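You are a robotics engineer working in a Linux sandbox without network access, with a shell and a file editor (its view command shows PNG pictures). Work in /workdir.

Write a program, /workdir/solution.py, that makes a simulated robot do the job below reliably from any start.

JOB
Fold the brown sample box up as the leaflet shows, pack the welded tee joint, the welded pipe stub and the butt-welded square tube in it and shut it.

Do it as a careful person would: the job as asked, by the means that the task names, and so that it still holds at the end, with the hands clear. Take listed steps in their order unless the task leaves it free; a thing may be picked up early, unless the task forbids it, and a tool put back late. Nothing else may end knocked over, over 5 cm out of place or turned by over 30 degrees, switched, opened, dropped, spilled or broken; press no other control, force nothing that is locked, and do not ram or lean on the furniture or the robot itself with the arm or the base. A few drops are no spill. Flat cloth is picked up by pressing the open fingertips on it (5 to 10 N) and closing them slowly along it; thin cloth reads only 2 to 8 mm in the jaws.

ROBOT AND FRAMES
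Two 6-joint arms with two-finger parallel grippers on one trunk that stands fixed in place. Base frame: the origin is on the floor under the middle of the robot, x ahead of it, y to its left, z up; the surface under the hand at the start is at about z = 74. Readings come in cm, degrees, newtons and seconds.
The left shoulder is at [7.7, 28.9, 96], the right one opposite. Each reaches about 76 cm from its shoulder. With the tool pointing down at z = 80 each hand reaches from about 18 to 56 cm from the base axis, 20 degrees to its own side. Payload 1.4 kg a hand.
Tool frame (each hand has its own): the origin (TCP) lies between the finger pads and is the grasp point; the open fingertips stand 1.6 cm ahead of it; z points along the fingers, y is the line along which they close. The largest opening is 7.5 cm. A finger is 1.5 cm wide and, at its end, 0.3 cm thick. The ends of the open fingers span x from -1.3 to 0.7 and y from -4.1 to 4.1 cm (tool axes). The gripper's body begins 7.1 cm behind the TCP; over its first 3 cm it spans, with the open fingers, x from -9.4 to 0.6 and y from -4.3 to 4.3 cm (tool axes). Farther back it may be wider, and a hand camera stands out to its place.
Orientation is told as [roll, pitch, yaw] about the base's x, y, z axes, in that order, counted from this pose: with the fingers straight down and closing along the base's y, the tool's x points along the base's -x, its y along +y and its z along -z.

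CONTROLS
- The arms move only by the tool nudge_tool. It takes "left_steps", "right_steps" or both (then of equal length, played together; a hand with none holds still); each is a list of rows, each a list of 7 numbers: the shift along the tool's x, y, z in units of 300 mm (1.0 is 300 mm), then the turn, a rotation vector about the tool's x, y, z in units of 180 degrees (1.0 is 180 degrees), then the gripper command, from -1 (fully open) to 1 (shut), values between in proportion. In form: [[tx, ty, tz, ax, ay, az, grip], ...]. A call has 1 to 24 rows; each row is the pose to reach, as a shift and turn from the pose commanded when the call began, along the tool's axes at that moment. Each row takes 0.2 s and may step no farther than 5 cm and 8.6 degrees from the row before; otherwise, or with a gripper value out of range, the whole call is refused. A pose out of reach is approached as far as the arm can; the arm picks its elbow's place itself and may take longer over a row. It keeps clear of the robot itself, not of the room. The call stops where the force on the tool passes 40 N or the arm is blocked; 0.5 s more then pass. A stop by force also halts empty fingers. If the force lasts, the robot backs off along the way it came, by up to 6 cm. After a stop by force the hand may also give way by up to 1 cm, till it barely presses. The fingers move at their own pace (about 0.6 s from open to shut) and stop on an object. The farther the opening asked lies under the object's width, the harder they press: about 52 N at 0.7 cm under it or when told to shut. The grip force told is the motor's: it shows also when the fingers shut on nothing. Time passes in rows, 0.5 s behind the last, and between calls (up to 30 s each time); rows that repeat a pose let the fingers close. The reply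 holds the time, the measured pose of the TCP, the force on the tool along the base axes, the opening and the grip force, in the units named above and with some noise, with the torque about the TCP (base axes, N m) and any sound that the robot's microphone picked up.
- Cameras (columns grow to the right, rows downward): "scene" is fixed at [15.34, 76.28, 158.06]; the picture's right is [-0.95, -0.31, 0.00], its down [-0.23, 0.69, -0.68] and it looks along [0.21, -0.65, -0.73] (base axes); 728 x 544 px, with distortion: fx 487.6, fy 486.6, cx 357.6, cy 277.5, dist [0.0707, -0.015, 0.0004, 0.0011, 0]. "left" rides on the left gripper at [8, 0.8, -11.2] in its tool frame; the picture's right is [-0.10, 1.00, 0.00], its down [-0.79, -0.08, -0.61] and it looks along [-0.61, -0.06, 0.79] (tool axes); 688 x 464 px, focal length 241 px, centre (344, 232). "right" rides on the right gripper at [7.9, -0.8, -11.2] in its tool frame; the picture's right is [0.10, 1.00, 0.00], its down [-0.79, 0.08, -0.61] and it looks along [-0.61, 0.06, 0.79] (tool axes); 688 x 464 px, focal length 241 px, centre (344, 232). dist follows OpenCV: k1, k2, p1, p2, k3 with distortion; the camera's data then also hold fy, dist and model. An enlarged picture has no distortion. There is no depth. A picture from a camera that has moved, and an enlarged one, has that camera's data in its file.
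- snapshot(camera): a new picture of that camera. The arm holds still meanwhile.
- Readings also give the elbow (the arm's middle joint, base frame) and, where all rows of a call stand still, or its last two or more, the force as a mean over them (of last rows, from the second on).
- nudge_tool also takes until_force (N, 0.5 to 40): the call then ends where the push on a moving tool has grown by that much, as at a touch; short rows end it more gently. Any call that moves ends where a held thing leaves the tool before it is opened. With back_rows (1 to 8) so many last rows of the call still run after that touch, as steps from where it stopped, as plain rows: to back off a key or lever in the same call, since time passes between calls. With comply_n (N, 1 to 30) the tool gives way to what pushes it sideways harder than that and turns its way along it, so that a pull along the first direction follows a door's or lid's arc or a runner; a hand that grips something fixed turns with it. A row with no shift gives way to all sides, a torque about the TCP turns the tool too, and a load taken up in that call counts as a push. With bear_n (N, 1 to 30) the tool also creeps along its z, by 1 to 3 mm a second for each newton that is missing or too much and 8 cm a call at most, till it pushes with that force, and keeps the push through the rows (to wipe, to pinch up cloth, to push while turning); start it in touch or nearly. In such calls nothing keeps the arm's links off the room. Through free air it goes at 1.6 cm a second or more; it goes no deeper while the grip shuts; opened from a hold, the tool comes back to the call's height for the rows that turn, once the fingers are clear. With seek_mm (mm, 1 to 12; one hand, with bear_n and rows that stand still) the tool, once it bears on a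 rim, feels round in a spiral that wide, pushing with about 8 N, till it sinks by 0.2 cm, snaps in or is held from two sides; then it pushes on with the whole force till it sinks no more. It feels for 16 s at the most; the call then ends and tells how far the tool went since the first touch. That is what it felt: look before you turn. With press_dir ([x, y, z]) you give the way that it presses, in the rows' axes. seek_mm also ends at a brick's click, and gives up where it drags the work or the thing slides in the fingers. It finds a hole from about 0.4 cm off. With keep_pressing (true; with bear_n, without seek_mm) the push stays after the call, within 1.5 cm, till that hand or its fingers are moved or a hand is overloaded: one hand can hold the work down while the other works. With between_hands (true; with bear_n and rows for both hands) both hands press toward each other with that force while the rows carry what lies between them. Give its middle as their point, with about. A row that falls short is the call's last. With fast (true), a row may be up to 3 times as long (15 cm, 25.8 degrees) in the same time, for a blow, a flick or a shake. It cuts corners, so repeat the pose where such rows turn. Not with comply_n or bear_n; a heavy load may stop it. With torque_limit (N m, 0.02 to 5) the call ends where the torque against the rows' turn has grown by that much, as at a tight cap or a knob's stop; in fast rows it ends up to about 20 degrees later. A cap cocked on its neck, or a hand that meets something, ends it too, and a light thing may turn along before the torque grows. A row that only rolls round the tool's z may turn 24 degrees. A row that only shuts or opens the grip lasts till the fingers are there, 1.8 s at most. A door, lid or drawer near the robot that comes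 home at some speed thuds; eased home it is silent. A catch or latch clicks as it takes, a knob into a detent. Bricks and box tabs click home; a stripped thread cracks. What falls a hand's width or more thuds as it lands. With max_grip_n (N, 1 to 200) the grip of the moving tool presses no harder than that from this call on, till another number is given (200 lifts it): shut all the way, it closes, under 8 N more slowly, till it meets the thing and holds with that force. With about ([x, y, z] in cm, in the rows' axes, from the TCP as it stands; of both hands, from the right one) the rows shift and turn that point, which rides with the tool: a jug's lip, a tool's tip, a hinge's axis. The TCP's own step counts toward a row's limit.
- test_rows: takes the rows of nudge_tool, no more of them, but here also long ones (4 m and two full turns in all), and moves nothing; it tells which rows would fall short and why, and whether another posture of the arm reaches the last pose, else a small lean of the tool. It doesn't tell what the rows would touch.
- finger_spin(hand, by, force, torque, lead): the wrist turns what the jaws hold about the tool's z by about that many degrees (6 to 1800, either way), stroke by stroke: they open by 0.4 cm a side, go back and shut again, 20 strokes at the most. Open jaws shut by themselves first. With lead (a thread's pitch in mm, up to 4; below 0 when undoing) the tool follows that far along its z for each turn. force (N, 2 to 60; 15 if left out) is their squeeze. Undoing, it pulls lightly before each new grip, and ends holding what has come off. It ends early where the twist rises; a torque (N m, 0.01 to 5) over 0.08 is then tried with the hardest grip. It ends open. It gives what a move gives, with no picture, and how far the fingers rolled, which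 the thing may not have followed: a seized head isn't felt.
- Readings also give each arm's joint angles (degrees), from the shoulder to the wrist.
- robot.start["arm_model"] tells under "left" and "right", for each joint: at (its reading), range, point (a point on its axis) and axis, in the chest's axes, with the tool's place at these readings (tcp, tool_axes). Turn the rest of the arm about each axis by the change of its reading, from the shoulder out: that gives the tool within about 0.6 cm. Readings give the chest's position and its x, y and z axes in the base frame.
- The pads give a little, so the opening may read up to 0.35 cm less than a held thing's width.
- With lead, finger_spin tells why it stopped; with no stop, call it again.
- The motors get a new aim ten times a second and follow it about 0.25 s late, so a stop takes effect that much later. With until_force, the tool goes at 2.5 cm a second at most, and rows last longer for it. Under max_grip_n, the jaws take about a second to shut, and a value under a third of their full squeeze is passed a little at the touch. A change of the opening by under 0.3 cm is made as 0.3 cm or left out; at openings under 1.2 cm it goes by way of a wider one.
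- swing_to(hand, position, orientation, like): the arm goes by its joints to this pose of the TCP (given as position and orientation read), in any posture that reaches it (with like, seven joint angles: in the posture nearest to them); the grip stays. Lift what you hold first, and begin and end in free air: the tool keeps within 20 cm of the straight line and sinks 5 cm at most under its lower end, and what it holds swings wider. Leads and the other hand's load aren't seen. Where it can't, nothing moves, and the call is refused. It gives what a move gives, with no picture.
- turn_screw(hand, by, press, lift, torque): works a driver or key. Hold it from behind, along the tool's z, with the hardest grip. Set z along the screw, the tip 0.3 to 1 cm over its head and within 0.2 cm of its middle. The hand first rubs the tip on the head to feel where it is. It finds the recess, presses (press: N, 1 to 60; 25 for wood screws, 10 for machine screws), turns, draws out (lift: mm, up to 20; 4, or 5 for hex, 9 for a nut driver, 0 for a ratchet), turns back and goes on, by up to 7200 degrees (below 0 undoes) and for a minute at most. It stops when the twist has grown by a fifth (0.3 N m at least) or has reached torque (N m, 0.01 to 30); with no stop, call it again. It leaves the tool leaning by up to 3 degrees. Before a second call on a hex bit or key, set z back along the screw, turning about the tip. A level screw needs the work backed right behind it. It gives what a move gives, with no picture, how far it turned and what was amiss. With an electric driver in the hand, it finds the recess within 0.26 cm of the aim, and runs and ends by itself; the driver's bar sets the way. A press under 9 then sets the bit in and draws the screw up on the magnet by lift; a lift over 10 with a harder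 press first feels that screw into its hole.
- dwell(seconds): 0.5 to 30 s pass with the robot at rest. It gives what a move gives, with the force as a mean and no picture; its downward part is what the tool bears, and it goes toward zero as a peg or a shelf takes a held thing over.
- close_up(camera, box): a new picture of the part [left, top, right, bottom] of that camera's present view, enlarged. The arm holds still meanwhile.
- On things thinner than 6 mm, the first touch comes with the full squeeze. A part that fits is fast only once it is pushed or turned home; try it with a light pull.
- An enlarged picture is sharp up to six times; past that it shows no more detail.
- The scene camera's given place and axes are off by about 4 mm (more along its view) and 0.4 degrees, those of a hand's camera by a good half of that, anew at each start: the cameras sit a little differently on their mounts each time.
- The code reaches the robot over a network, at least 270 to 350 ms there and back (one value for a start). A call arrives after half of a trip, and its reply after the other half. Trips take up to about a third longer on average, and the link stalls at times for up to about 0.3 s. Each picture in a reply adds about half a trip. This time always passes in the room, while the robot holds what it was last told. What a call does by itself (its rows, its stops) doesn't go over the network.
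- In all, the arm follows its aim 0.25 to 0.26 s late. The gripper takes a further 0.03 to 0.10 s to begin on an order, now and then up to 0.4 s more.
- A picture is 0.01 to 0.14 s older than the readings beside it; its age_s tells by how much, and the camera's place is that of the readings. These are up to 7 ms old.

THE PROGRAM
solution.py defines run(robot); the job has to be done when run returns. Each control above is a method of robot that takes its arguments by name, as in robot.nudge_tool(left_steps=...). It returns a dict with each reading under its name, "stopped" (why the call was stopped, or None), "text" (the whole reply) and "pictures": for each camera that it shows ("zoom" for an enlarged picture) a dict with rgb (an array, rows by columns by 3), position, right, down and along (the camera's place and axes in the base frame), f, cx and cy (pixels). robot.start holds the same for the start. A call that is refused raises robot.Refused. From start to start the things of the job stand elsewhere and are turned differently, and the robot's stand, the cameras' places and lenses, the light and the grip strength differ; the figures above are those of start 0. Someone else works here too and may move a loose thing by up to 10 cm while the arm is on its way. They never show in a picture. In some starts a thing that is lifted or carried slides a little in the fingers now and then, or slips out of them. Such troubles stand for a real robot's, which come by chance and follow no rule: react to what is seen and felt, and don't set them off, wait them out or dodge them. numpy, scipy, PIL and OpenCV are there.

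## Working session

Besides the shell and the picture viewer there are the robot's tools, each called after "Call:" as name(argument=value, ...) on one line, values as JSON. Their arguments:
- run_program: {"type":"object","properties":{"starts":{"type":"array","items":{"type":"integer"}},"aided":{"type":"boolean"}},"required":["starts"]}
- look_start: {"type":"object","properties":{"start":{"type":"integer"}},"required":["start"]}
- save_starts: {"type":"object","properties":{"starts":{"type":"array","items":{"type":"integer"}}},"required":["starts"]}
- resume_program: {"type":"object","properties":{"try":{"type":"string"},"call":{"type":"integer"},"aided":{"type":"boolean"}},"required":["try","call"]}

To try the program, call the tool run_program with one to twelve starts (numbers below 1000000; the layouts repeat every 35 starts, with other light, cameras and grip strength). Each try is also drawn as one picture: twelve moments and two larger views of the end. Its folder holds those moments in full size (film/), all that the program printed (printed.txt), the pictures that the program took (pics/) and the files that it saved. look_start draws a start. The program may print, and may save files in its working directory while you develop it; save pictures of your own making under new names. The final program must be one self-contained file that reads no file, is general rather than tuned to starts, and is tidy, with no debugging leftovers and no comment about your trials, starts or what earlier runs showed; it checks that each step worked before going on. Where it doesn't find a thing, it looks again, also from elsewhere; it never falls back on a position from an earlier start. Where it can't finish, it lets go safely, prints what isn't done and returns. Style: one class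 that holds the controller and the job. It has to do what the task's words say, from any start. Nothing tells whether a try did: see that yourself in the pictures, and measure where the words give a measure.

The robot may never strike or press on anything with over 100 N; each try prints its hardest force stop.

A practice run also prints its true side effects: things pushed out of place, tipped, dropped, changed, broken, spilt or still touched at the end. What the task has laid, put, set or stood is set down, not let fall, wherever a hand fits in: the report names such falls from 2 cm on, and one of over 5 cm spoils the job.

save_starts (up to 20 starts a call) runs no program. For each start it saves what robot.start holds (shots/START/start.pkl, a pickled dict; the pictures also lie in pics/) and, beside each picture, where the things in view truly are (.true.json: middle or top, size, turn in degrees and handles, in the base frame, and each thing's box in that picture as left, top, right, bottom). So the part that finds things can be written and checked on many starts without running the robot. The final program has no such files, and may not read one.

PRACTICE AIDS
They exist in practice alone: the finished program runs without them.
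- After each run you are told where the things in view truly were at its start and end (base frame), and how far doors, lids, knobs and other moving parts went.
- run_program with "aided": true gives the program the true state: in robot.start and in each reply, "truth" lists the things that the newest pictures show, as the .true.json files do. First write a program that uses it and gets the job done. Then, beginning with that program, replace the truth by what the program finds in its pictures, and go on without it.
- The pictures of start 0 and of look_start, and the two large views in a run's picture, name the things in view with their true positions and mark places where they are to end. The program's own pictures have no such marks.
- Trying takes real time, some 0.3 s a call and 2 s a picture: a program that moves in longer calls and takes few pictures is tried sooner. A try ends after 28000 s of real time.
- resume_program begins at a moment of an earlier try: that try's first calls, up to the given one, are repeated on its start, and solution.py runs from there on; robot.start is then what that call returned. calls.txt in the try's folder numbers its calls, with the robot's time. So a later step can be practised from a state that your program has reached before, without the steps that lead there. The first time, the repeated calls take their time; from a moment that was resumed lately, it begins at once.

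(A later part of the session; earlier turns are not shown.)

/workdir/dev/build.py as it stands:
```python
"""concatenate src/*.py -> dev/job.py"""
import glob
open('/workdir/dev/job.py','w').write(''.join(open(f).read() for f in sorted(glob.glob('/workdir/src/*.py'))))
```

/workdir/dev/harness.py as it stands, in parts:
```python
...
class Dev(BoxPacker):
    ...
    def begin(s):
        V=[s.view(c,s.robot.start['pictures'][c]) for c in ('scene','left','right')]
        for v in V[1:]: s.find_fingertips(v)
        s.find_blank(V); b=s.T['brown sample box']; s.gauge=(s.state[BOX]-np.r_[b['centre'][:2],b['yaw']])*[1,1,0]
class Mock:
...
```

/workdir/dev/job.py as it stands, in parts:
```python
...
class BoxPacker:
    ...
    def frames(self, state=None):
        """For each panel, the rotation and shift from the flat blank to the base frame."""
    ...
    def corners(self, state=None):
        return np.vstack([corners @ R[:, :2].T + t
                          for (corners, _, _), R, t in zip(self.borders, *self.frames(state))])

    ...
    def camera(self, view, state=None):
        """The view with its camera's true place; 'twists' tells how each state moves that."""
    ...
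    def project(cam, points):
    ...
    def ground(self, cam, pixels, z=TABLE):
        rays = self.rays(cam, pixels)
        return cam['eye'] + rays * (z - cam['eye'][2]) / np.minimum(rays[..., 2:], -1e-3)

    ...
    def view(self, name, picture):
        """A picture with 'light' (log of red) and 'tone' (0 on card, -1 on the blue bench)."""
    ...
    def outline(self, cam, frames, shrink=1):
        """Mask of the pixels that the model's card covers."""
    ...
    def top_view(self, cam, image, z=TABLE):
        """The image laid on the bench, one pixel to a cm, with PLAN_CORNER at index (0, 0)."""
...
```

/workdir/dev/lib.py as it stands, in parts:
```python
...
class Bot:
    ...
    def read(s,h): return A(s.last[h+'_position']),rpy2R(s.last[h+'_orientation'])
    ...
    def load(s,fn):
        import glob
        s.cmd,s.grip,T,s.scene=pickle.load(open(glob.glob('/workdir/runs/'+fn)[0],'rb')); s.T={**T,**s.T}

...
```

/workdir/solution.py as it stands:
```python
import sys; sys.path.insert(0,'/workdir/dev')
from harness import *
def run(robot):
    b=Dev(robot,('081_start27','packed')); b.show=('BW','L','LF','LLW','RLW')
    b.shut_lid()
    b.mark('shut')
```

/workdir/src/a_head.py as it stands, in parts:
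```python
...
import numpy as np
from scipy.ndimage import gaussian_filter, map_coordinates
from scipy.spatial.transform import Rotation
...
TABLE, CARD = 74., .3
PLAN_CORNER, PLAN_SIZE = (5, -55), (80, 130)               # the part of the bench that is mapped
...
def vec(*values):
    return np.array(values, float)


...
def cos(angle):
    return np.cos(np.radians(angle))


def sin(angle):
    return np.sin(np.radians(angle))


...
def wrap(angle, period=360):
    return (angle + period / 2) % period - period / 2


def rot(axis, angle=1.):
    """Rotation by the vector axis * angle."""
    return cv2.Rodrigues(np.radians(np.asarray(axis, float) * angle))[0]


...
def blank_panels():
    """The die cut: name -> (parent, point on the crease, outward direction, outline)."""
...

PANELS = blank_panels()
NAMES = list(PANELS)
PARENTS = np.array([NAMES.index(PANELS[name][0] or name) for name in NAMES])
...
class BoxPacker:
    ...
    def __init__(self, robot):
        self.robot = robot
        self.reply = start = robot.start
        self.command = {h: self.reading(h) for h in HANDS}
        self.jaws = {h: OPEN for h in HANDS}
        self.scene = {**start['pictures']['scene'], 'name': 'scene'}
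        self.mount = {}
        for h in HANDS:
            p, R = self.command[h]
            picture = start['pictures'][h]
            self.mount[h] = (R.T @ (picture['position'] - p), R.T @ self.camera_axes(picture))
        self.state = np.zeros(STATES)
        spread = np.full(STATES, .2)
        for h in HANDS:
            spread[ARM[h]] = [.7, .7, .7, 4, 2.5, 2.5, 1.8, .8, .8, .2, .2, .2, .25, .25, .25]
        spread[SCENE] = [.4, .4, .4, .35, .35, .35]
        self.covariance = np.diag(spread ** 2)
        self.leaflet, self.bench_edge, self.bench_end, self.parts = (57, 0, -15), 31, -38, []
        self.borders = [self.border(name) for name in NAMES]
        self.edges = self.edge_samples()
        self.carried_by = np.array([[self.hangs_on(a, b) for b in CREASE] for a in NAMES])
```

```bash
cd /workdir
for r in 066 071 074; do echo "=== $r"; cat runs/${r}_start27/solution.py; grep -v '^NOTE' runs/${r}_start27/printed.txt | cut -c1-170 | head -32; done
```

```text
=== 066
import sys; sys.path.insert(0,'/workdir/dev')
from harness import *
def run(robot):
    b=Dev(robot,('063_start27','soft')); b.tips=True; b.cheat(False)
    hand='right'; place=(2.5,-1); flap=b.flap('front wall',*place)
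    def pose(inside,height,tool,width): return flap.hinge-inside*flap.out+height*Z, flap.axes(tool), flap.pad(-width)
    # (inside, height, tool, width, inward, down)
    panel, spot, _ = b.edge_grip(('inner wall', *place), 2.8)
    t,s=b.frames(); c=t[panel]@(spot-.15*Z)+s[panel]-flap.hinge; i0,h0=-c@flap.out,c[2]; print(i0,h0)
    p,R,at=pose(i0-2.2,h0,70,3); b.travel(hand,b.aim(hand,p,R,at),3)
    bias=0
    for row in [(i0-.4,h0,70,3,0,0),(0,7.3,70,4,1.5,1),(1.8,6.9,70,4.3,2,2),(2.6,6.5,70,4.3,2.2,3),(2.6,6.5,70,4.3,2.2,3),(2.8,5.6,72,4.,1.5,8),(2.7,4.7,76,3.4,1,11),(2.4,3.8,82,2.8,2,10),(2.,3,86,2.3,3,7),(1.6,2.2,90,1.9,3,5),(1.2,1.6,90,1.45,3,4),(.85,1.2,90,1.1,3,3)]:
        p,R,at=pose(*row[:4])
        b.move({hand:[(*b.aim(hand,p-bias*flap.out,R,at,-row[4]*flap.out-row[5]*Z),row[3])]},step=1,turn=4,hold=1)
        miss=(b.point(hand,flap.pad(b.width(hand)))-(p+R@(flap.pad(row[3])-at)))@flap.out
        bias+=.7*miss
        b.note('r',hand,bias)
    b.mark('down')
    b.set_jaws(hand,3); b.note('opened',hand)
-2.600223717052685 7.13626439962502
[208] r w3.00 g0 F[-1 -1  1] tips [  2.6 -11.7   7.4] [  2.6 -14.5   6.4] z[ 0.    0.35 -0.94] 0.03 T: FW=53 WT=26 IW=33 LS=83 LFE=82 LBE=81 RS=83 RFE=82 RBE=81 |33.6,19.
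[209] r w3.99 g0 F[ 0 -3  2] tips [ 2.5 -8.3  7.7] [  2.5 -12.    6.3] z[-0.    0.36 -0.93] -0.26 T: FW=75 WT=29 IW=34 LS=82 LFE=87 LBE=81 RS=82 RFE=87 RBE=81 |33.6,19.1,
[210] r w4.28 g0 F[-1 -2  1] tips [ 2.4 -6.8  7.2] [  2.5 -10.8   5.7] z[-0.01  0.36 -0.93] -0.34 T: FW=85 WT=32 IW=37 LS=82 LFE=89 LBE=81 RS=82 RFE=89 RBE=81 |33.6,19.1,
[211] r w4.28 g0 F[ 0 -2  2] tips [ 2.5 -6.2  6.8] [  2.5 -10.2   5.3] z[-0.01  0.36 -0.93] -0.3 T: FW=89 WT=34 IW=41 LS=82 LFE=92 LBE=81 RS=82 RFE=92 RBE=81 |33.6,19.1,-
[212] r w4.28 g0 F[-2 -3  2] tips [ 2.5 -6.2  6.8] [  2.5 -10.2   5.3] z[-0.01  0.36 -0.93] -0.26 T: FW=89 WT=34 IW=41 LS=82 LFE=92 LBE=81 RS=82 RFE=92 RBE=81 |33.6,19.1,
[213] r w4.03 g1 F[0 0 7] tips [ 2.5 -6.   5.8] [ 2.5 -9.8  4.5] z[-0.    0.32 -0.95] -0.15 T: FW=90 WT=42 IW=55 LS=82 LFE=95 LBE=81 RS=82 RFE=95 RBE=81 |33.6,19.1,-20
[214] r w3.38 g1 F[ 0 -2 11] tips [ 2.5 -6.1  5.3] [ 2.5 -9.4  4.5] z[ 0.    0.25 -0.97] -0.07 T: FW=91 WT=41 IW=66 LS=83 LFE=95 LBE=81 RS=83 RFE=95 RBE=81 |33.6,19.1,-20
STOPPED 215 stopped in row 4 (right hand): the held thing left the tool; the comma
[216] r w2.62 g8 F[3 5 8] tips [ 2.3 -5.9  3.5] [ 2.3 -8.5  3.1] z[-0.01  0.16 -0.99] -0.44 T: FW=89 WT=42 IW=101 LS=85 LFE=89 LBE=80 RS=85 RFE=89 RBE=81 |33.9,19.5,-20
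[217] r w2.36 g6 F[2 3 5] tips [ 2.1 -6.   3.1] [ 2.1 -8.3  2.8] z[-0.02  0.11 -0.99] -0.89 T: FW=89 WT=46 IW=106 LS=86 LFE=90 LBE=80 RS=86 RFE=90 RBE=81 |33.9,19.5,-20
STOPPED 218 stopped in row 2 (right hand): the held thing left the tool; the comma
[219] r w1.75 g4 F[-1 -4  8] tips [ 2.1 -6.5  2.8] [ 2.1 -8.3  2.7] z[-0.01  0.06 -1.  ] -1.35 T: FW=90 WT=49 IW=114 LS=87 LFE=90 LBE=80 RS=87 RFE=90 RBE=81 |33.9,19.5,-2
STOPPED 220 stopped in row 2 (right hand): the held thing left the tool; the comma
[221] r w1.39 g5 F[2 3 5] tips [ 2.1 -6.9  2.7] [ 2.1 -8.3  2.6] z[-0.    0.07 -1.  ] -1.79 T: FW=90 WT=48 IW=121 LS=88 LFE=90 LBE=80 RS=88 RFE=90 RBE=81 |33.9,19.4,-20
[222] r w1.12 g10 F[0 2 5] tips [ 2.3 -7.1  2.6] [ 2.3 -8.2  2.5] z[ 0.    0.09 -1.  ] -2.25 T: FW=90 WT=52 IW=122 LS=88 LFE=90 LBE=80 RS=88 RFE=90 RBE=81 |33.9,19.5,-20
MARK down call 222 t 464.4
[223] opened w3.04 g1 F[1 0 3] tips [ 2.4 -5.7  2.6] [ 2.4 -8.7  2.3] z[ 0.01  0.11 -0.99] T: FW=88 WT=40 IW=107 LS=87 LFE=89 LBE=80 RS=87 RFE=89 RBE=80 |33.8,19.2,-20
=== 071
import sys; sys.path.insert(0,'/workdir/dev')
from harness import *
def run(robot):
    b=Dev(robot,('066_start27','down')); b.tips=True
    for n,a in (('front wall',90),('wall top',55),('inner wall',122),('left side',88),('right side',88),('left front ear',90),('right front ear',90)): b.expect(CREASE[n],1,a)
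    b.state[BOX]+=[.3,.4,0]; b.command['left']=b.reading('left')
    b.set_jaws('right',0,hold=6,max_grip_n=8); b.note('light','right')
    b.lift_off('left',7)
    base=b.frames()[0][0]; u,spin,lu,lv=8.5,270,-15,30
    R=tool_axes(base@vec(np.tan(np.radians(lu)),-np.tan(np.radians(lv)),-1),base@vec(cos(spin),sin(spin),0)); p=b.on('base',u,-8.25,5.7)
    b.move({'left':b.by_joints('left',b.command['left'],b.aim('left',p+2.5*Z+5*base[:,1],R,PAD))})
    b.move({'left':[b.aim('left',p+2*Z,R,PAD)]},hold=1); b.settle('left',b.aim('left',p+2*Z,R,PAD)); b.look('left')
    p=b.on('base',u,-8.25,5.7)
    b.move({'left':[b.aim('left',p-.2*Z,R,PAD)]},step=.5,hold=1); b.note('touch','left')
    b.move({'left':[b.aim('left',p-.2*Z,R,PAD,-26*Z)]},step=1,hold=2); b.note('press','left')
    flap=b.flap('front wall',2.3,-1)
    for w in (2.2,1.,2.8,1.,3.2,1.,2.2,.6):
        b.move({'right':[(*b.aim('right',flap.hinge+(.15+(w-1)*.3)*flap.out+1.3*Z,flap.axes(93),flap.pad(w),-2*Z),w)]},hold=3,max_grip_n=200); b.note(f'w {w}','right')
[223] light w1.10 g8 F[-4 -4  4] tips [ 2.3 -7.7  2.6] [ 2.3 -8.7  2.5] z[ 0.    0.09 -1.  ] T: FW=90 WT=53 IW=122 LS=88 LFE=90 LBE=80 RS=88 RFE=90 RBE=81 |33.9,19.5,-20
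WARN call 225 gap -0.2 joint 6 plat 9.9
[232] touch w0.00 g36 F[-2  1  2] tips [ 8.5 -8.2  6. ] [ 8.5 -8.2  6. ] z[-0.23 -0.48 -0.85] T: FW=90 WT=55 IW=120 BW=-2 LS=88 LFE=90 LBE=80 RS=88 RFE=90 RBE=80 |34.1,19
WARN call 233 gap -3.5 joint 16 plat 23.9
[233] press w0.00 g36 F[ 0 -2 26] tips [ 8.6 -8.1  5.5] [ 8.6 -8.1  5.5] z[-0.23 -0.47 -0.85] T: FW=90 WT=71 IW=109 BW=-2 LS=88 LFE=90 LBE=80 RS=88 RFE=90 RBE=80 |34.1,19
WARN call 234 gap -1.1 joint 16 plat 8.0
[234] w 2.2 w2.19 g0 F[1 0 0] tips [ 2.  -7.2  0.6] [ 2.  -9.4  0.7] z[-0.02 -0.06 -1.  ] T: FW=90 WT=70 IW=109 LS=88 LFE=90 LBE=80 RS=88 RFE=90 RBE=80 |34.1,19.3,-20 til
WARN call 235 gap -1.0 joint 16 plat 8.4
[235] w 1.0 w1.10 g7 F[-3 -7  1] tips [ 2.2 -7.8  0.6] [ 2.2 -8.9  0.7] z[-0.01 -0.05 -1.  ] T: FW=90 WT=70 IW=109 LS=88 LFE=90 LBE=80 RS=88 RFE=90 RBE=80 |34.1,19.3,-20
WARN call 236 gap -0.8 joint 16 plat 8.6
[236] w 2.8 w2.79 g0 F[ 0 -2  0] tips [ 2.1 -6.7  0.7] [ 2.1 -9.5  0.8] z[-0.02 -0.05 -1.  ] T: FW=90 WT=70 IW=109 LS=88 LFE=90 LBE=80 RS=88 RFE=90 RBE=80 |34.1,19.3,-20
WARN call 237 gap -1.0 joint 16 plat 8.4
STOPPED 237 stopped in row 4 (right hand): the held thing left the tool; the comma
WARN call 238 gap -2.9 joint 16 plat 8.4
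[238] w 1.0 w1.03 g0 F[0 3 0] tips [ 2.2 -7.8  0.7] [ 2.2 -8.9  0.7] z[-0.01 -0.05 -1.  ] T: FW=90 WT=86 IW=94 LS=89 LFE=90 LBE=80 RS=89 RFE=90 RBE=80 |34.2,19.3,-20
WARN call 239 gap -0.8 joint 16 plat 8.6
[239] w 3.2 w3.21 g0 F[-2 -2  0] tips [ 2.2 -6.6  0.7] [ 2.2 -9.8  0.9] z[-0.01 -0.07 -1.  ] T: FW=90 WT=88 IW=92 LS=89 LFE=90 LBE=80 RS=89 RFE=90 RBE=80 |34.2,19.3,-20
WARN call 240 gap -1.0 joint 16 plat 8.4
[240] w 1.0 w1.03 g0 F[2 3 0] tips [ 2.2 -7.9  0.5] [ 2.2 -8.9  0.6] z[-0.01 -0.06 -1.  ] T: FW=90 WT=90 IW=91 LS=89 LFE=90 LBE=80 RS=89 RFE=90 RBE=80 |34.2,19.3,-20
WARN call 241 gap -0.9 joint 16 plat 8.5
[241] w 2.2 w2.22 g0 F[-1 -2  2] tips [ 2.1 -7.3  0.7] [ 2.1 -9.5  0.9] z[-0.01 -0.07 -1.  ] T: FW=90 WT=90 IW=90 LS=89 LFE=90 LBE=80 RS=89 RFE=90 RBE=80 |34.2,19.3,-20
WARN call 242 gap -1.0 joint 16 plat 8.4
[242] w 0.6 w0.89 g31 F[2 2 0] tips [ 2.1 -8.   0.7] [ 2.1 -8.8  0.8] z[-0.01 -0.05 -1.  ] T: FW=90 WT=90 IW=90 LS=89 LFE=90 LBE=80 RS=89 RFE=90 RBE=80 |34.2,19.3,-20
=== 074
import sys; sys.path.insert(0,'/workdir/dev')
from harness import *
def run(robot):
    b=Dev(robot,('073_start27','latched')); b.tips=False
    for h in HANDS:
        p,R=b.pose_for(h,PARKED[h])[:2]
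        print(h,'before',b.reading(h)[0]-p,rotvec(b.reading(h)[1]@R.T))
        for k in range(2):
          if not DRY:
            try: b.call('swing_to',hand=h,position=p.tolist(),orientation=Rotation.from_matrix(R@DOWN).as_euler('xyz',degrees=True).tolist())
            except robot.Refused as e: print('refused',e)
          print(h,'after',b.reading(h)[0]-p,rotvec(b.reading(h)[1]@R.T),b.reply['t'])
        b.command[h]=(p,R)
    b.mark('latched')
    names=['left lid wing','right lid wing']
    while names:
        names.remove(b.fold_flap(names,(120,140),60))
    b.mark('wings')
    b.fold_flap(['lid flap'],(120,140),60)
    b.mark('flap')
left before [ 0.58 -2.54 -2.71] [16.72 -5.52 -5.  ]
left after [-0.08 -0.05 -0.1 ] [-0.04  0.22  0.43] 524.8
left after [-0.07 -0.05 -0.09] [-0.04  0.22  0.43] 525.9
right before [0.07 0.05 0.59] [-0.94  0.4   0.16]
right after [-0.01  0.    0.03] [0.  0.2 0. ] 527.0
right after [-0.01 -0.01  0.02] [0.  0.2 0. ] 528.1
MARK latched call 255 t 528.1
[255] choose  6.88 6.88 [ 34.33  19.46 -20.91]
[255] chose  left ('left lid wing', 1.5, -1, 120) 6.88
[263] closed w5.72 g13 F[-5  2 22] T: FW=90 WT=88 IW=91 LS=89 LFE=90 LBE=80 RS=89 RFE=90 RBE=78 |35.1,19.1,-21
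[264] rolled w3.95 g0 F[-6  0 12] T: FW=90 WT=88 IW=91 LS=89 LFE=90 LBE=80 LLW=17 RS=89 RFE=90 RBE=78 |35.3,19.0,-21
[267] broken  T: FW=90 WT=88 IW=91 LS=89 LFE=90 LBE=80 LLW=17 RS=89 RFE=90 RBE=78 |35.3,19.0,-21
[272] grabbed w0.25 g20 F[-1  1  4] 1.05 T: FW=90 WT=88 IW=91 LS=89 LFE=90 LBE=80 LLW=85 RS=89 RFE=90 RBE=78 |35.2,19.1,-21
[274] top w0.25 g19 F[-3  0  3] T: FW=90 WT=88 IW=91 LS=89 LFE=90 LBE=80 LLW=119 RS=89 RFE=90 RBE=78 |35.3,19.1,-21
[279] swung  T: FW=90 WT=88 IW=91 LS=89 LFE=90 LBE=80 LLW=70 RS=89 RFE=90 RBE=78 |35.3,19.0,-21
[279] choose  1.58 8.74 [ 31.5  19.  -14. ]
[285] pinched w0.21 g52 F[ 1 -1  0] T: FW=90 WT=88 IW=91 LS=89 LFE=90 LBE=80 LLW=70 RS=89 RFE=90 RBE=78 |35.6,18.9,-21
[290] choose  8.18 8.18 [ 32.54  18.91 -14.27]
[290] chose  left ('right lid wing', 1.5, 1, 140) 8.18
[299] closed w5.07 g14 F[ 5 -1 21] T: FW=90 WT=88 IW=91 LS=89 LFE=90 LBE=80 LLW=70 RS=90 RFE=90 RBE=78 |33.4,18.6,-14
[300] rolled w3.95 g0 F[ 1 -1  9] T: FW=90 WT=88 IW=91 LS=89 LFE=90 LBE=80 LLW=70 RS=90 RFE=90 RBE=78 RLW=14 |33.3,18.5,-14
[303] broken  T: FW=90 WT=88 IW=91 LS=89 LFE=90 LBE=80 LLW=70 RS=90 RFE=90 RBE=78 RLW=14 |33.3,18.5,-14
[308] grabbed w0.21 g52 F[0 1 5] 1.01 T: FW=90 WT=88 IW=91 LS=89 LFE=90 LBE=80 LLW=70 RS=90 RFE=90 RBE=78 RLW=86 |33.4,18.5,-13
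[310] top w0.21 g52 F[1 1 4] T: FW=90 WT=88 IW=91 LS=89 LFE=90 LBE=80 LLW=70 RS=90 RFE=90 RBE=78 RLW=140 |33.3,18.6,-14
[315] swung  T: FW=90 WT=88 IW=91 LS=89 LFE=90 LBE=80 LLW=70 RS=90 RFE=90 RBE=78 RLW=83 |33.3,18.7,-14
MARK wings call 315 t 673.1
[315] choose  9.0 9.0 [ 32.47  19.07 -14.19]
[315] chose  left ('lid flap', 0, -1, 140) 9.0
[323] closed w5.62 g11 F[ 2  5 21] T: FW=90 WT=88 IW=91 LS=89 LFE=90 LBE=80 LLW=70 RS=90 RFE=90 RBE=78 RLW=83 |33.3,18.8,-14
[324] rolled w4.22 g0 F[4 2 8] T: FW=90 WT=88 IW=91 LF=17 LS=89 LFE=90 LBE=80 LLW=70 RS=90 RFE=90 RBE=78 RLW=83 |33.3,18.4,-14
[327] broken  T: FW=90 WT=88 IW=91 LF=17 LS=89 LFE=90 LBE=80 LLW=70 RS=90 RFE=90 RBE=78 RLW=83 |33.3,18.3,-14
[332] grabbed w0.30 g7 F[2 2 6] 1.41 T: FW=90 WT=88 IW=91 LF=85 LS=89 LFE=90 LBE=80 LLW=70 RS=90 RFE=90 RBE=78 RLW=83 |33.2,18.9,-14
```

```bash
cd /workdir && ls runs/081_start27/pics | grep png | tr '\n' ' '; python3 - <<'E'
import sys; sys.path.insert(0,'dev')
from harness import *
import glob
class R: start={}
I=[]
m=Mock(27); b=Dev(m,('081_start27','packed'))
F=sorted(glob.glob('runs/081_start27/pics/*.png'))
for f in [f for f in F if 'right' in f][-7::2]+[[f for f in F if 'zoom' in f][-1]]:
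    j=json.load(open(f[:-3]+'json')); im=cv2.imread(f)
    pic={**j,'rgb':im[...,::-1]}
    if 'position' not in j: print(j.keys())
    v=b.view('right' if 'right' in f else 'scene',pic)
    t=cv2.applyColorMap(np.clip((v['tone']+1.3)/1.6*255,0,255).astype(np.uint8),cv2.COLORMAP_JET)
    I.append(cv2.resize(np.vstack([im,t]),(380,520),interpolation=cv2.INTER_AREA))
cv2.imwrite('/tmp/a.png',np.hstack(I))
E
```

```text
481_left.png 484_zoom.png 485_left.png 491_zoom.png 492_left.png 496_right.png 503_zoom.png 504_right.png 513_right.png 519_zoom.png 520_right.png 530_right.png 537_zoom.png 538_right.png 545_zoom.png 546_right.png 
```

View /tmp/a.png

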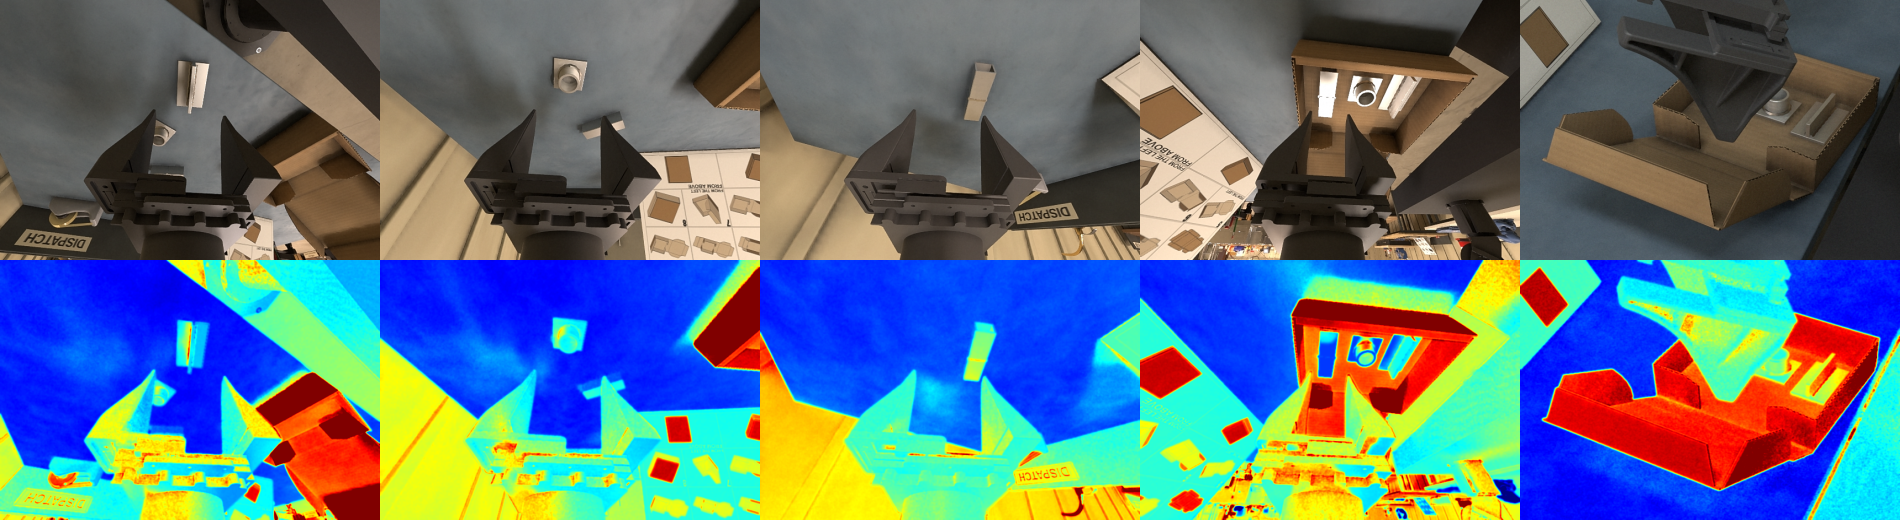

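```bash
cd /workdir && python3 - <<'E'
s=open('src/a_head.py').read()
s=s.replace('''PANELS = blank_panels()
''','''def prism(outline, height):
    return np.array([(x, y, z) for x, y in outline for z in (0, height)])


def slab(length, width, height):
    return prism(product((-length / 2, length / 2), (-width / 2, width / 2)), height)


# The samples as convex pieces, lying along x.
SAMPLES = {'tee joint': [slab(7, 4.4, .5), slab(7, .5, 2.7)],
           'pipe stub': [slab(4.6, 4.6, .5), prism([(1.5 * cos(a), 1.5 * sin(a)) for a in range(0, 360, 30)], 2.7)],
           'square tube': [slab(8, 2.5, 2.5)]}
PANELS = blank_panels()
''')
open('src/a_head.py','w').write(s)
E
cat > src/d_room.py <<'E'
    # ------------------------------------------------------------------ the bench and the samples

    def sample_mask(self, cam, kind, pose, window):
        """The pixels of a window of the picture that a sample at (x, y, yaw) covers."""
        rows, columns = window
        mask = np.zeros((rows.stop - rows.start, columns.stop - columns.start), np.uint8)
        for piece in SAMPLES[kind]:
            pixels = self.project(cam, piece @ rot(Z, pose[2]).T + vec(*pose[:2], TABLE))
            hull = cv2.convexHull(np.int32(16 * (pixels - [columns.start + .5, rows.start + .5])))
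            cv2.fillConvexPoly(mask, hull, 1, shift=4)
        return mask > 0

    def fit_sample(self, cam, steel, window, centre):
        """The sample whose outline best covers the steel in a window of the picture."""
        seen = cam['clear'][window] > 0

        def overlap(kind, pose):
            mask = self.sample_mask(cam, kind, pose, window)
            common = steel[mask].sum()
            return common / ((mask & seen).sum() + steel.sum() - common)

        found = []
        for kind in SAMPLES:
            pose = max((vec(*centre, yaw) for yaw in range(0, 180, 15)), key=lambda pose: overlap(kind, pose))
            for size in (.8, .8, .4, .4, .4, .2, .2, .1):
                for step in np.diag([size, size, 12 * size]):
                    pose = max((pose, pose - step, pose + step), key=lambda pose: overlap(kind, pose))
            found.append(SimpleNamespace(kind=kind, centre=pose[:2], yaw=pose[2], match=overlap(kind, pose)))
        return max(found, key=lambda part: part.match)

    def find_samples(self, view):
        """The samples in a picture: grey patches of the right shape on the blue bench or on card."""
        cam = self.camera(view)
        tone, light = cam['tone'], cam['light']
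        bench = np.float32(tone < -.85)
        level = gaussian_filter(light * bench, 25) / (gaussian_filter(bench, 25) + 1e-6)
        on_card = self.outline(cam, self.frames()) > 0
        steel = np.where(on_card, -tone / .4, (tone + .9 + .45 * np.clip(light - level, -.7, .3)) / .35)
        steel = np.clip(steel, 0, 1) * (tone < -.15) * cam['clear']
        patches = cv2.morphologyEx(np.uint8(steel > .55), cv2.MORPH_OPEN, np.ones((4, 4)))
        _, labels, boxes, middles = cv2.connectedComponentsWithStats(
            cv2.morphologyEx(patches, cv2.MORPH_CLOSE, np.ones((3, 3))))
        parts = []
        for label, ((left, top, width, height, area), middle) in enumerate(zip(boxes, middles)):
            x, y, z = centre = self.ground(cam, middle + .5, TABLE + 1.1)
            scale = cam['f'] / ((centre - cam['eye']) @ cam['axes'][:, 2])
            if not (10 < area / scale ** 2 < 65 and self.bench_edge < x < 78 and self.bench_end < y < 55):
                continue
            pad = int(1.5 * scale)
            window = (slice(max(top - pad, 0), min(top + height + pad, len(labels))),
                      slice(max(left - pad, 0), min(left + width + pad, labels.shape[1])))
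            near = cv2.dilate(np.uint8(labels[window] == label), np.ones((5, 5))) > 0
            around = (bench[window] > 0) | (steel[window] < .3) & (on_card[window] | (tone[window] < -.5))
            if around[~near].mean() > .5:
                parts.append(self.fit_sample(cam, steel[window] * near, window, centre[:2]))
        return [part for part in parts if part.match > .6]

    def map_bench(self, views):
        """Find the bench's near edge and right end, and how far each spot is from what stands on it."""
        free, seen = np.zeros((2, *PLAN_SIZE), bool)
        for cam in map(self.camera, views):
            blue = (cam['tone'] < -.72) & (cam['light'] < np.median(cam['light'][cam['tone'] < -.85]) + .7)
            card = cv2.dilate(self.outline(cam, self.frames()), np.ones((9, 9))) > 0
            free |= self.top_view(cam, np.float32(blue & (cam['clear'] > 0) | card)) > .5
            seen |= self.top_view(cam, np.float32(cam['clear'])) > .5
        x, y = np.meshgrid(*(corner + np.arange(size) for corner, size in zip(PLAN_CORNER, PLAN_SIZE)), indexing='ij')
        _, labels, boxes, _ = cv2.connectedComponentsWithStats(
            cv2.morphologyEx(np.uint8(free), cv2.MORPH_OPEN, np.ones((3, 3))))
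        bench = labels == 1 + boxes[1:, 4].argmax()
        self.bench_edge = np.percentile([x[bench[:, j], j].min() for j in np.flatnonzero(bench.sum(0) > 8)], 25)
        self.bench_end = np.percentile([y[i, bench[i]].min() for i in np.flatnonzero(bench.sum(1) > 8)], 20)
        taken = seen & ~free & (x > self.bench_edge + 25) & (y > self.bench_end + 5)
        for part in self.parts:
            taken &= np.hypot(x - part.centre[0], y - part.centre[1]) > 6.5
        taken = cv2.morphologyEx(np.uint8(taken), cv2.MORPH_OPEN, np.ones((3, 3)))
        self.room = distance_transform_edt(taken == 0) - distance_transform_edt(taken)

E
sed -i 's/from scipy.ndimage import gaussian_filter, map_coordinates/from scipy.ndimage import distance_transform_edt, gaussian_filter, map_coordinates/' src/a_head.py
cat > dev/parts_test.py <<'E'
import sys; sys.path.insert(0,'/workdir/dev')
from harness import *
I=[]
for n in map(int,sys.argv[1:]):
    m=Mock(n); b=Dev(m); b.begin(); b.bench_edge,b.bench_end=15,-50
    V=[b.view(c,m.start['pictures'][c]) for c in ('scene','left','right')]
    T={t['name']:t for t in m.start['truth'] if 'weld' in t['name']}; o=f'{n}'; allp=[]
    for v in V:
        t0=time.process_time(); P=b.find_samples(v); o+=f" |{v['name'][0]}"; allp+=P
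        for p in P:
            k=min(T,key=lambda k:np.linalg.norm(T[k]['centre'][:2]-p.centre+b.gauge[:2])); d=np.linalg.norm(T[k]['centre'][:2]-p.centre+b.gauge[:2])
            a=abs(wrap(p.yaw-T[k]['yaw'],90 if 'stub' in k else 180))
            o+=f" {p.kind[:3]}{p.match:.2f}"+(f"(d{d:.1f})" if d>.8 else '')+(f"(a{a:.0f})" if a>8 and 'stub' not in k else '')+('' if p.kind in k else '(WRONG)')
    b.parts=allp; b.map_bench(V); print(o,'edge',b.bench_edge,b.bench_end)
    im=cv2.applyColorMap(np.clip(b.room*8+20,0,255).astype(np.uint8),cv2.COLORMAP_BONE); im[b.room<0]=(0,0,255)
    for p in allp: cv2.circle(im,(int(p.centre[1]+55),int(p.centre[0]-5)),2,(0,255,0),-1)
    im[int(b.bench_edge-5)]=(255,0,0); im[:,int(b.bench_end+55)]=(255,0,0)
    for c in b.corners(): cv2.circle(im,(int(c[1]+55),int(c[0]-5)),0,(0,160,255),-1)
    im=cv2.resize(im[::-1,::-1],None,fx=2,fy=2,interpolation=0); cv2.putText(im,str(n),(2,150),0,.5,(0,255,255),1); I.append(im)
while len(I)%7: I.append(0*I[0])
cv2.imwrite('/tmp/a.png',np.vstack([np.hstack(I[k:k+7]) for k in range(0,len(I),7)]))
E
python3 dev/parts_test.py $(seq 0 34)
```

```text
0 |s tee0.86 squ0.66(d17.5)(a64) squ0.85 |l squ0.92(d49.8)(a88) squ0.91 pip0.94 squ0.71(d1.2)(WRONG) |r squ0.85(d33.4)(WRONG) squ0.93 pip0.91 squ0.79(d29.6)(WRONG) edge 25.0 -54.0
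1 |s squ0.75 tee0.91 |l pip0.90 |r pip0.94 tee0.91 squ0.67(d1.3) edge 19.0 -54.0
2 |s squ0.83 pip0.88 tee0.74 |l tee0.90 pip0.93 squ0.78 pip0.78(d25.0)(a10)(WRONG) |r squ0.86(d21.3)(a40)(WRONG) tee0.94 squ0.85 pip0.91 edge 20.0 -40.0
3 |s squ0.71(d24.8) squ0.89 squ0.78(d1.7)(WRONG) tee0.93 |l tee0.95 squ0.75 |r squ0.64(d9.6)(WRONG) pip0.91 tee0.92 squ0.60(d1.5) squ0.72(d28.6)(a37)(WRONG) edge 21.0 -39.0
4 |s pip0.84(d1.1)(WRONG) squ0.89 tee0.66(d22.9)(WRONG) |l tee0.64(d20.9)(WRONG) pip0.85 tee0.90 squ0.81(d47.1)(a11)(WRONG) squ0.71 |r squ0.91(d22.5)(WRONG) pip0.89 tee0.86 edge 26.0 -54.0
5 |s pip0.92 |l tee0.74(d55.9)(WRONG) pip0.95 tee0.89 |r pip0.92 tee0.90 squ0.62(d1.1) edge 30.0 -50.0
6 |s squ0.64 pip0.89 |l tee0.83 pip0.85 squ0.70(d52.5)(a30) |r pip0.89 edge 34.0 -44.0
7 |s tee0.91 squ0.70 |l tee0.92 pip0.91 squ0.71(d12.8)(a85) |r tee0.90 pip0.60 squ0.73 edge 24.0 -40.0
8 |s squ0.69(d22.7)(WRONG) squ0.82 |l tee0.94 pip0.89 |r tee0.84 pip0.89 squ0.78(d21.9)(a17) edge 30.0 -39.0
9 |s pip0.88 tee0.87 |l tee0.94 pip0.91 |r tee0.93 pip0.90 squ0.73 squ0.81(d24.4)(a31) edge 16.0 -49.0
10 |s squ0.70 pip0.82 |l tee0.95 squ0.81(d44.4)(a32)(WRONG) pip0.87 |r tee0.91 edge 30.0 -39.0
11 |s pip0.87 tee0.79 |l tee0.96 pip0.91 squ0.70 squ0.67(d8.7)(a39) |r pip0.76 tee0.62(d14.0)(a8)(WRONG) edge 15.0 -40.0
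12 |s pip0.90 tee0.91 |l tee0.93 squ0.69(d39.2)(a22) pip0.89 |r tee0.90 pip0.88 squ0.74(d1.9) squ0.78(d12.3)(a48) edge 15.0 -49.0
13 |s squ0.61 tee0.82 |l tee0.92 pip0.88 |r tee0.91 pip0.84 squ0.85(d66.3)(a31)(WRONG) squ0.65(d31.9)(a36) edge 31.0 -49.0
14 |s pip0.89 tee0.90 |l tee0.93 pip0.92 tee0.81(d1.5)(WRONG) |r tee0.88 pip0.83 squ0.78(d1.0) edge 25.0 -38.0
15 |s pip0.87 squ0.81(d14.9)(a12)(WRONG) |l tee0.93 squ0.74(d1.3) |r tee0.92 squ0.80 pip0.77 edge 25.0 -55.0
16 |s pip0.84 squ0.68 tee0.68 |l tee0.82 pip0.86 |r squ0.62(d16.7)(a76)(WRONG) tee0.89 squ0.61 edge 24.0 -49.0
17 |s pip0.90 squ0.87 squ0.64(d39.4)(a18)(WRONG) |l tee0.97 squ0.92 pip0.92 |r tee0.92 pip0.93 squ0.71(d1.2) squ0.70(d61.5)(a62) squ0.77(d30.8)(a73) edge 17.0 -39.0
18 |s squ0.75(d1.1) pip0.71 tee0.82 |l tee0.95 pip0.91 |r tee0.89 pip0.84 edge 35.0 -39.0
19 |s squ0.85 tee0.81 pip0.82 |l squ0.79 pip0.95 squ0.62(d49.6)(WRONG) tee0.92 |r squ0.96 pip0.94 tee0.91 squ0.63(d33.3)(WRONG) edge 16.0 -54.0
20 |s tee0.89 squ0.91 |l squ0.93 tee0.93 pip0.92 squ0.74(d49.4)(a48) |r tee0.93 squ0.87 pip0.87 edge 30.0 -39.0
21 |s tee0.90 |l tee0.92 pip0.88 squ0.71 |r squ0.88(d1.0)(WRONG) pip0.87 squ0.61(d39.2)(WRONG) edge 30.0 -39.0
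22 |s squ0.78 tee0.91 pip0.91 |l tee0.94 pip0.94 squ0.80(d43.9)(a87) tee0.62(d1.2)(WRONG) squ0.62(d18.3) |r tee0.93 pip0.88 squ0.64 edge 30.0 -44.0
23 |s squ0.87 pip0.89 tee0.89 |l tee0.92 squ0.75(d40.5)(WRONG) |r tee0.92 pip0.84 squ0.79(d26.5)(WRONG) edge 31.0 -44.0
24 |s squ0.82 tee0.89 |l tee0.95 pip0.91 squ0.63 |r squ0.86(d37.1)(a10)(WRONG) edge 20.0 -45.0
25 |s tee0.75 squ0.82 pip0.88 |l pip0.94 squ0.89 tee0.87 |r tee0.90(d20.4)(WRONG) pip0.91 squ0.88 squ0.90(d1.4)(WRONG) edge 18.0 -44.0
26 |s pip0.85 squ0.91(d0.9)(WRONG) |l tee0.93 pip0.88 |r pip0.63(d11.6)(a14)(WRONG) tee0.95 pip0.87 edge 20.0 -40.0
27 |s squ0.86 pip0.89 tee0.91 |l squ0.67(d19.3)(a76)(WRONG) tee0.95 pip0.92 |r tee0.97 pip0.92 squ0.62(d1.1) squ0.66(d26.8)(a66) edge 20.0 -49.0
28 |s squ0.77 pip0.90 |l tee0.92 squ0.75(d46.8)(WRONG) pip0.91 |r tee0.87 pip0.82 squ0.67(d2.2) edge 30.0 -39.0
29 |s squ0.91 |l squ0.89 tee0.93 pip0.92 |r squ0.89 tee0.94 pip0.92 edge 24.0 -55.0
30 |s tee0.85 squ0.87(d11.3)(WRONG) |l pip0.91 squ0.80(d45.1)(a83)(WRONG) squ0.60(d2.2) |r pip0.92 squ0.64(d28.3)(a85)(WRONG) tee0.82 edge 30.0 -39.0
31 |s squ0.77 pip0.87 |l pip0.92 squ0.72(d49.4)(a63) tee0.89 |r edge 30.0 -44.0
32 |s squ0.69(d0.8) tee0.91 squ0.66(d13.3)(a53)(WRONG) pip0.90 |l pip0.91 tee0.91 |r pip0.90 tee0.94 edge 25.0 -44.0
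33 |s squ0.73 pip0.86 tee0.75(d68.8)(a22) |l squ0.86(d30.1)(WRONG) tee0.93 squ0.82(d42.9)(WRONG) squ0.72 |r tee0.88 tee0.71(d1.4)(a11)(WRONG) pip0.84 squ0.75(d18.3)(WRONG) edge 24.0 -44.0
34 |s squ0.73(d0.8)(a17) pip0.90 |l pip0.95 tee0.92 squ0.78 |r squ0.74(d10.7)(WRONG) pip0.94 tee0.89 squ0.86 edge 20.75 -49.0
```

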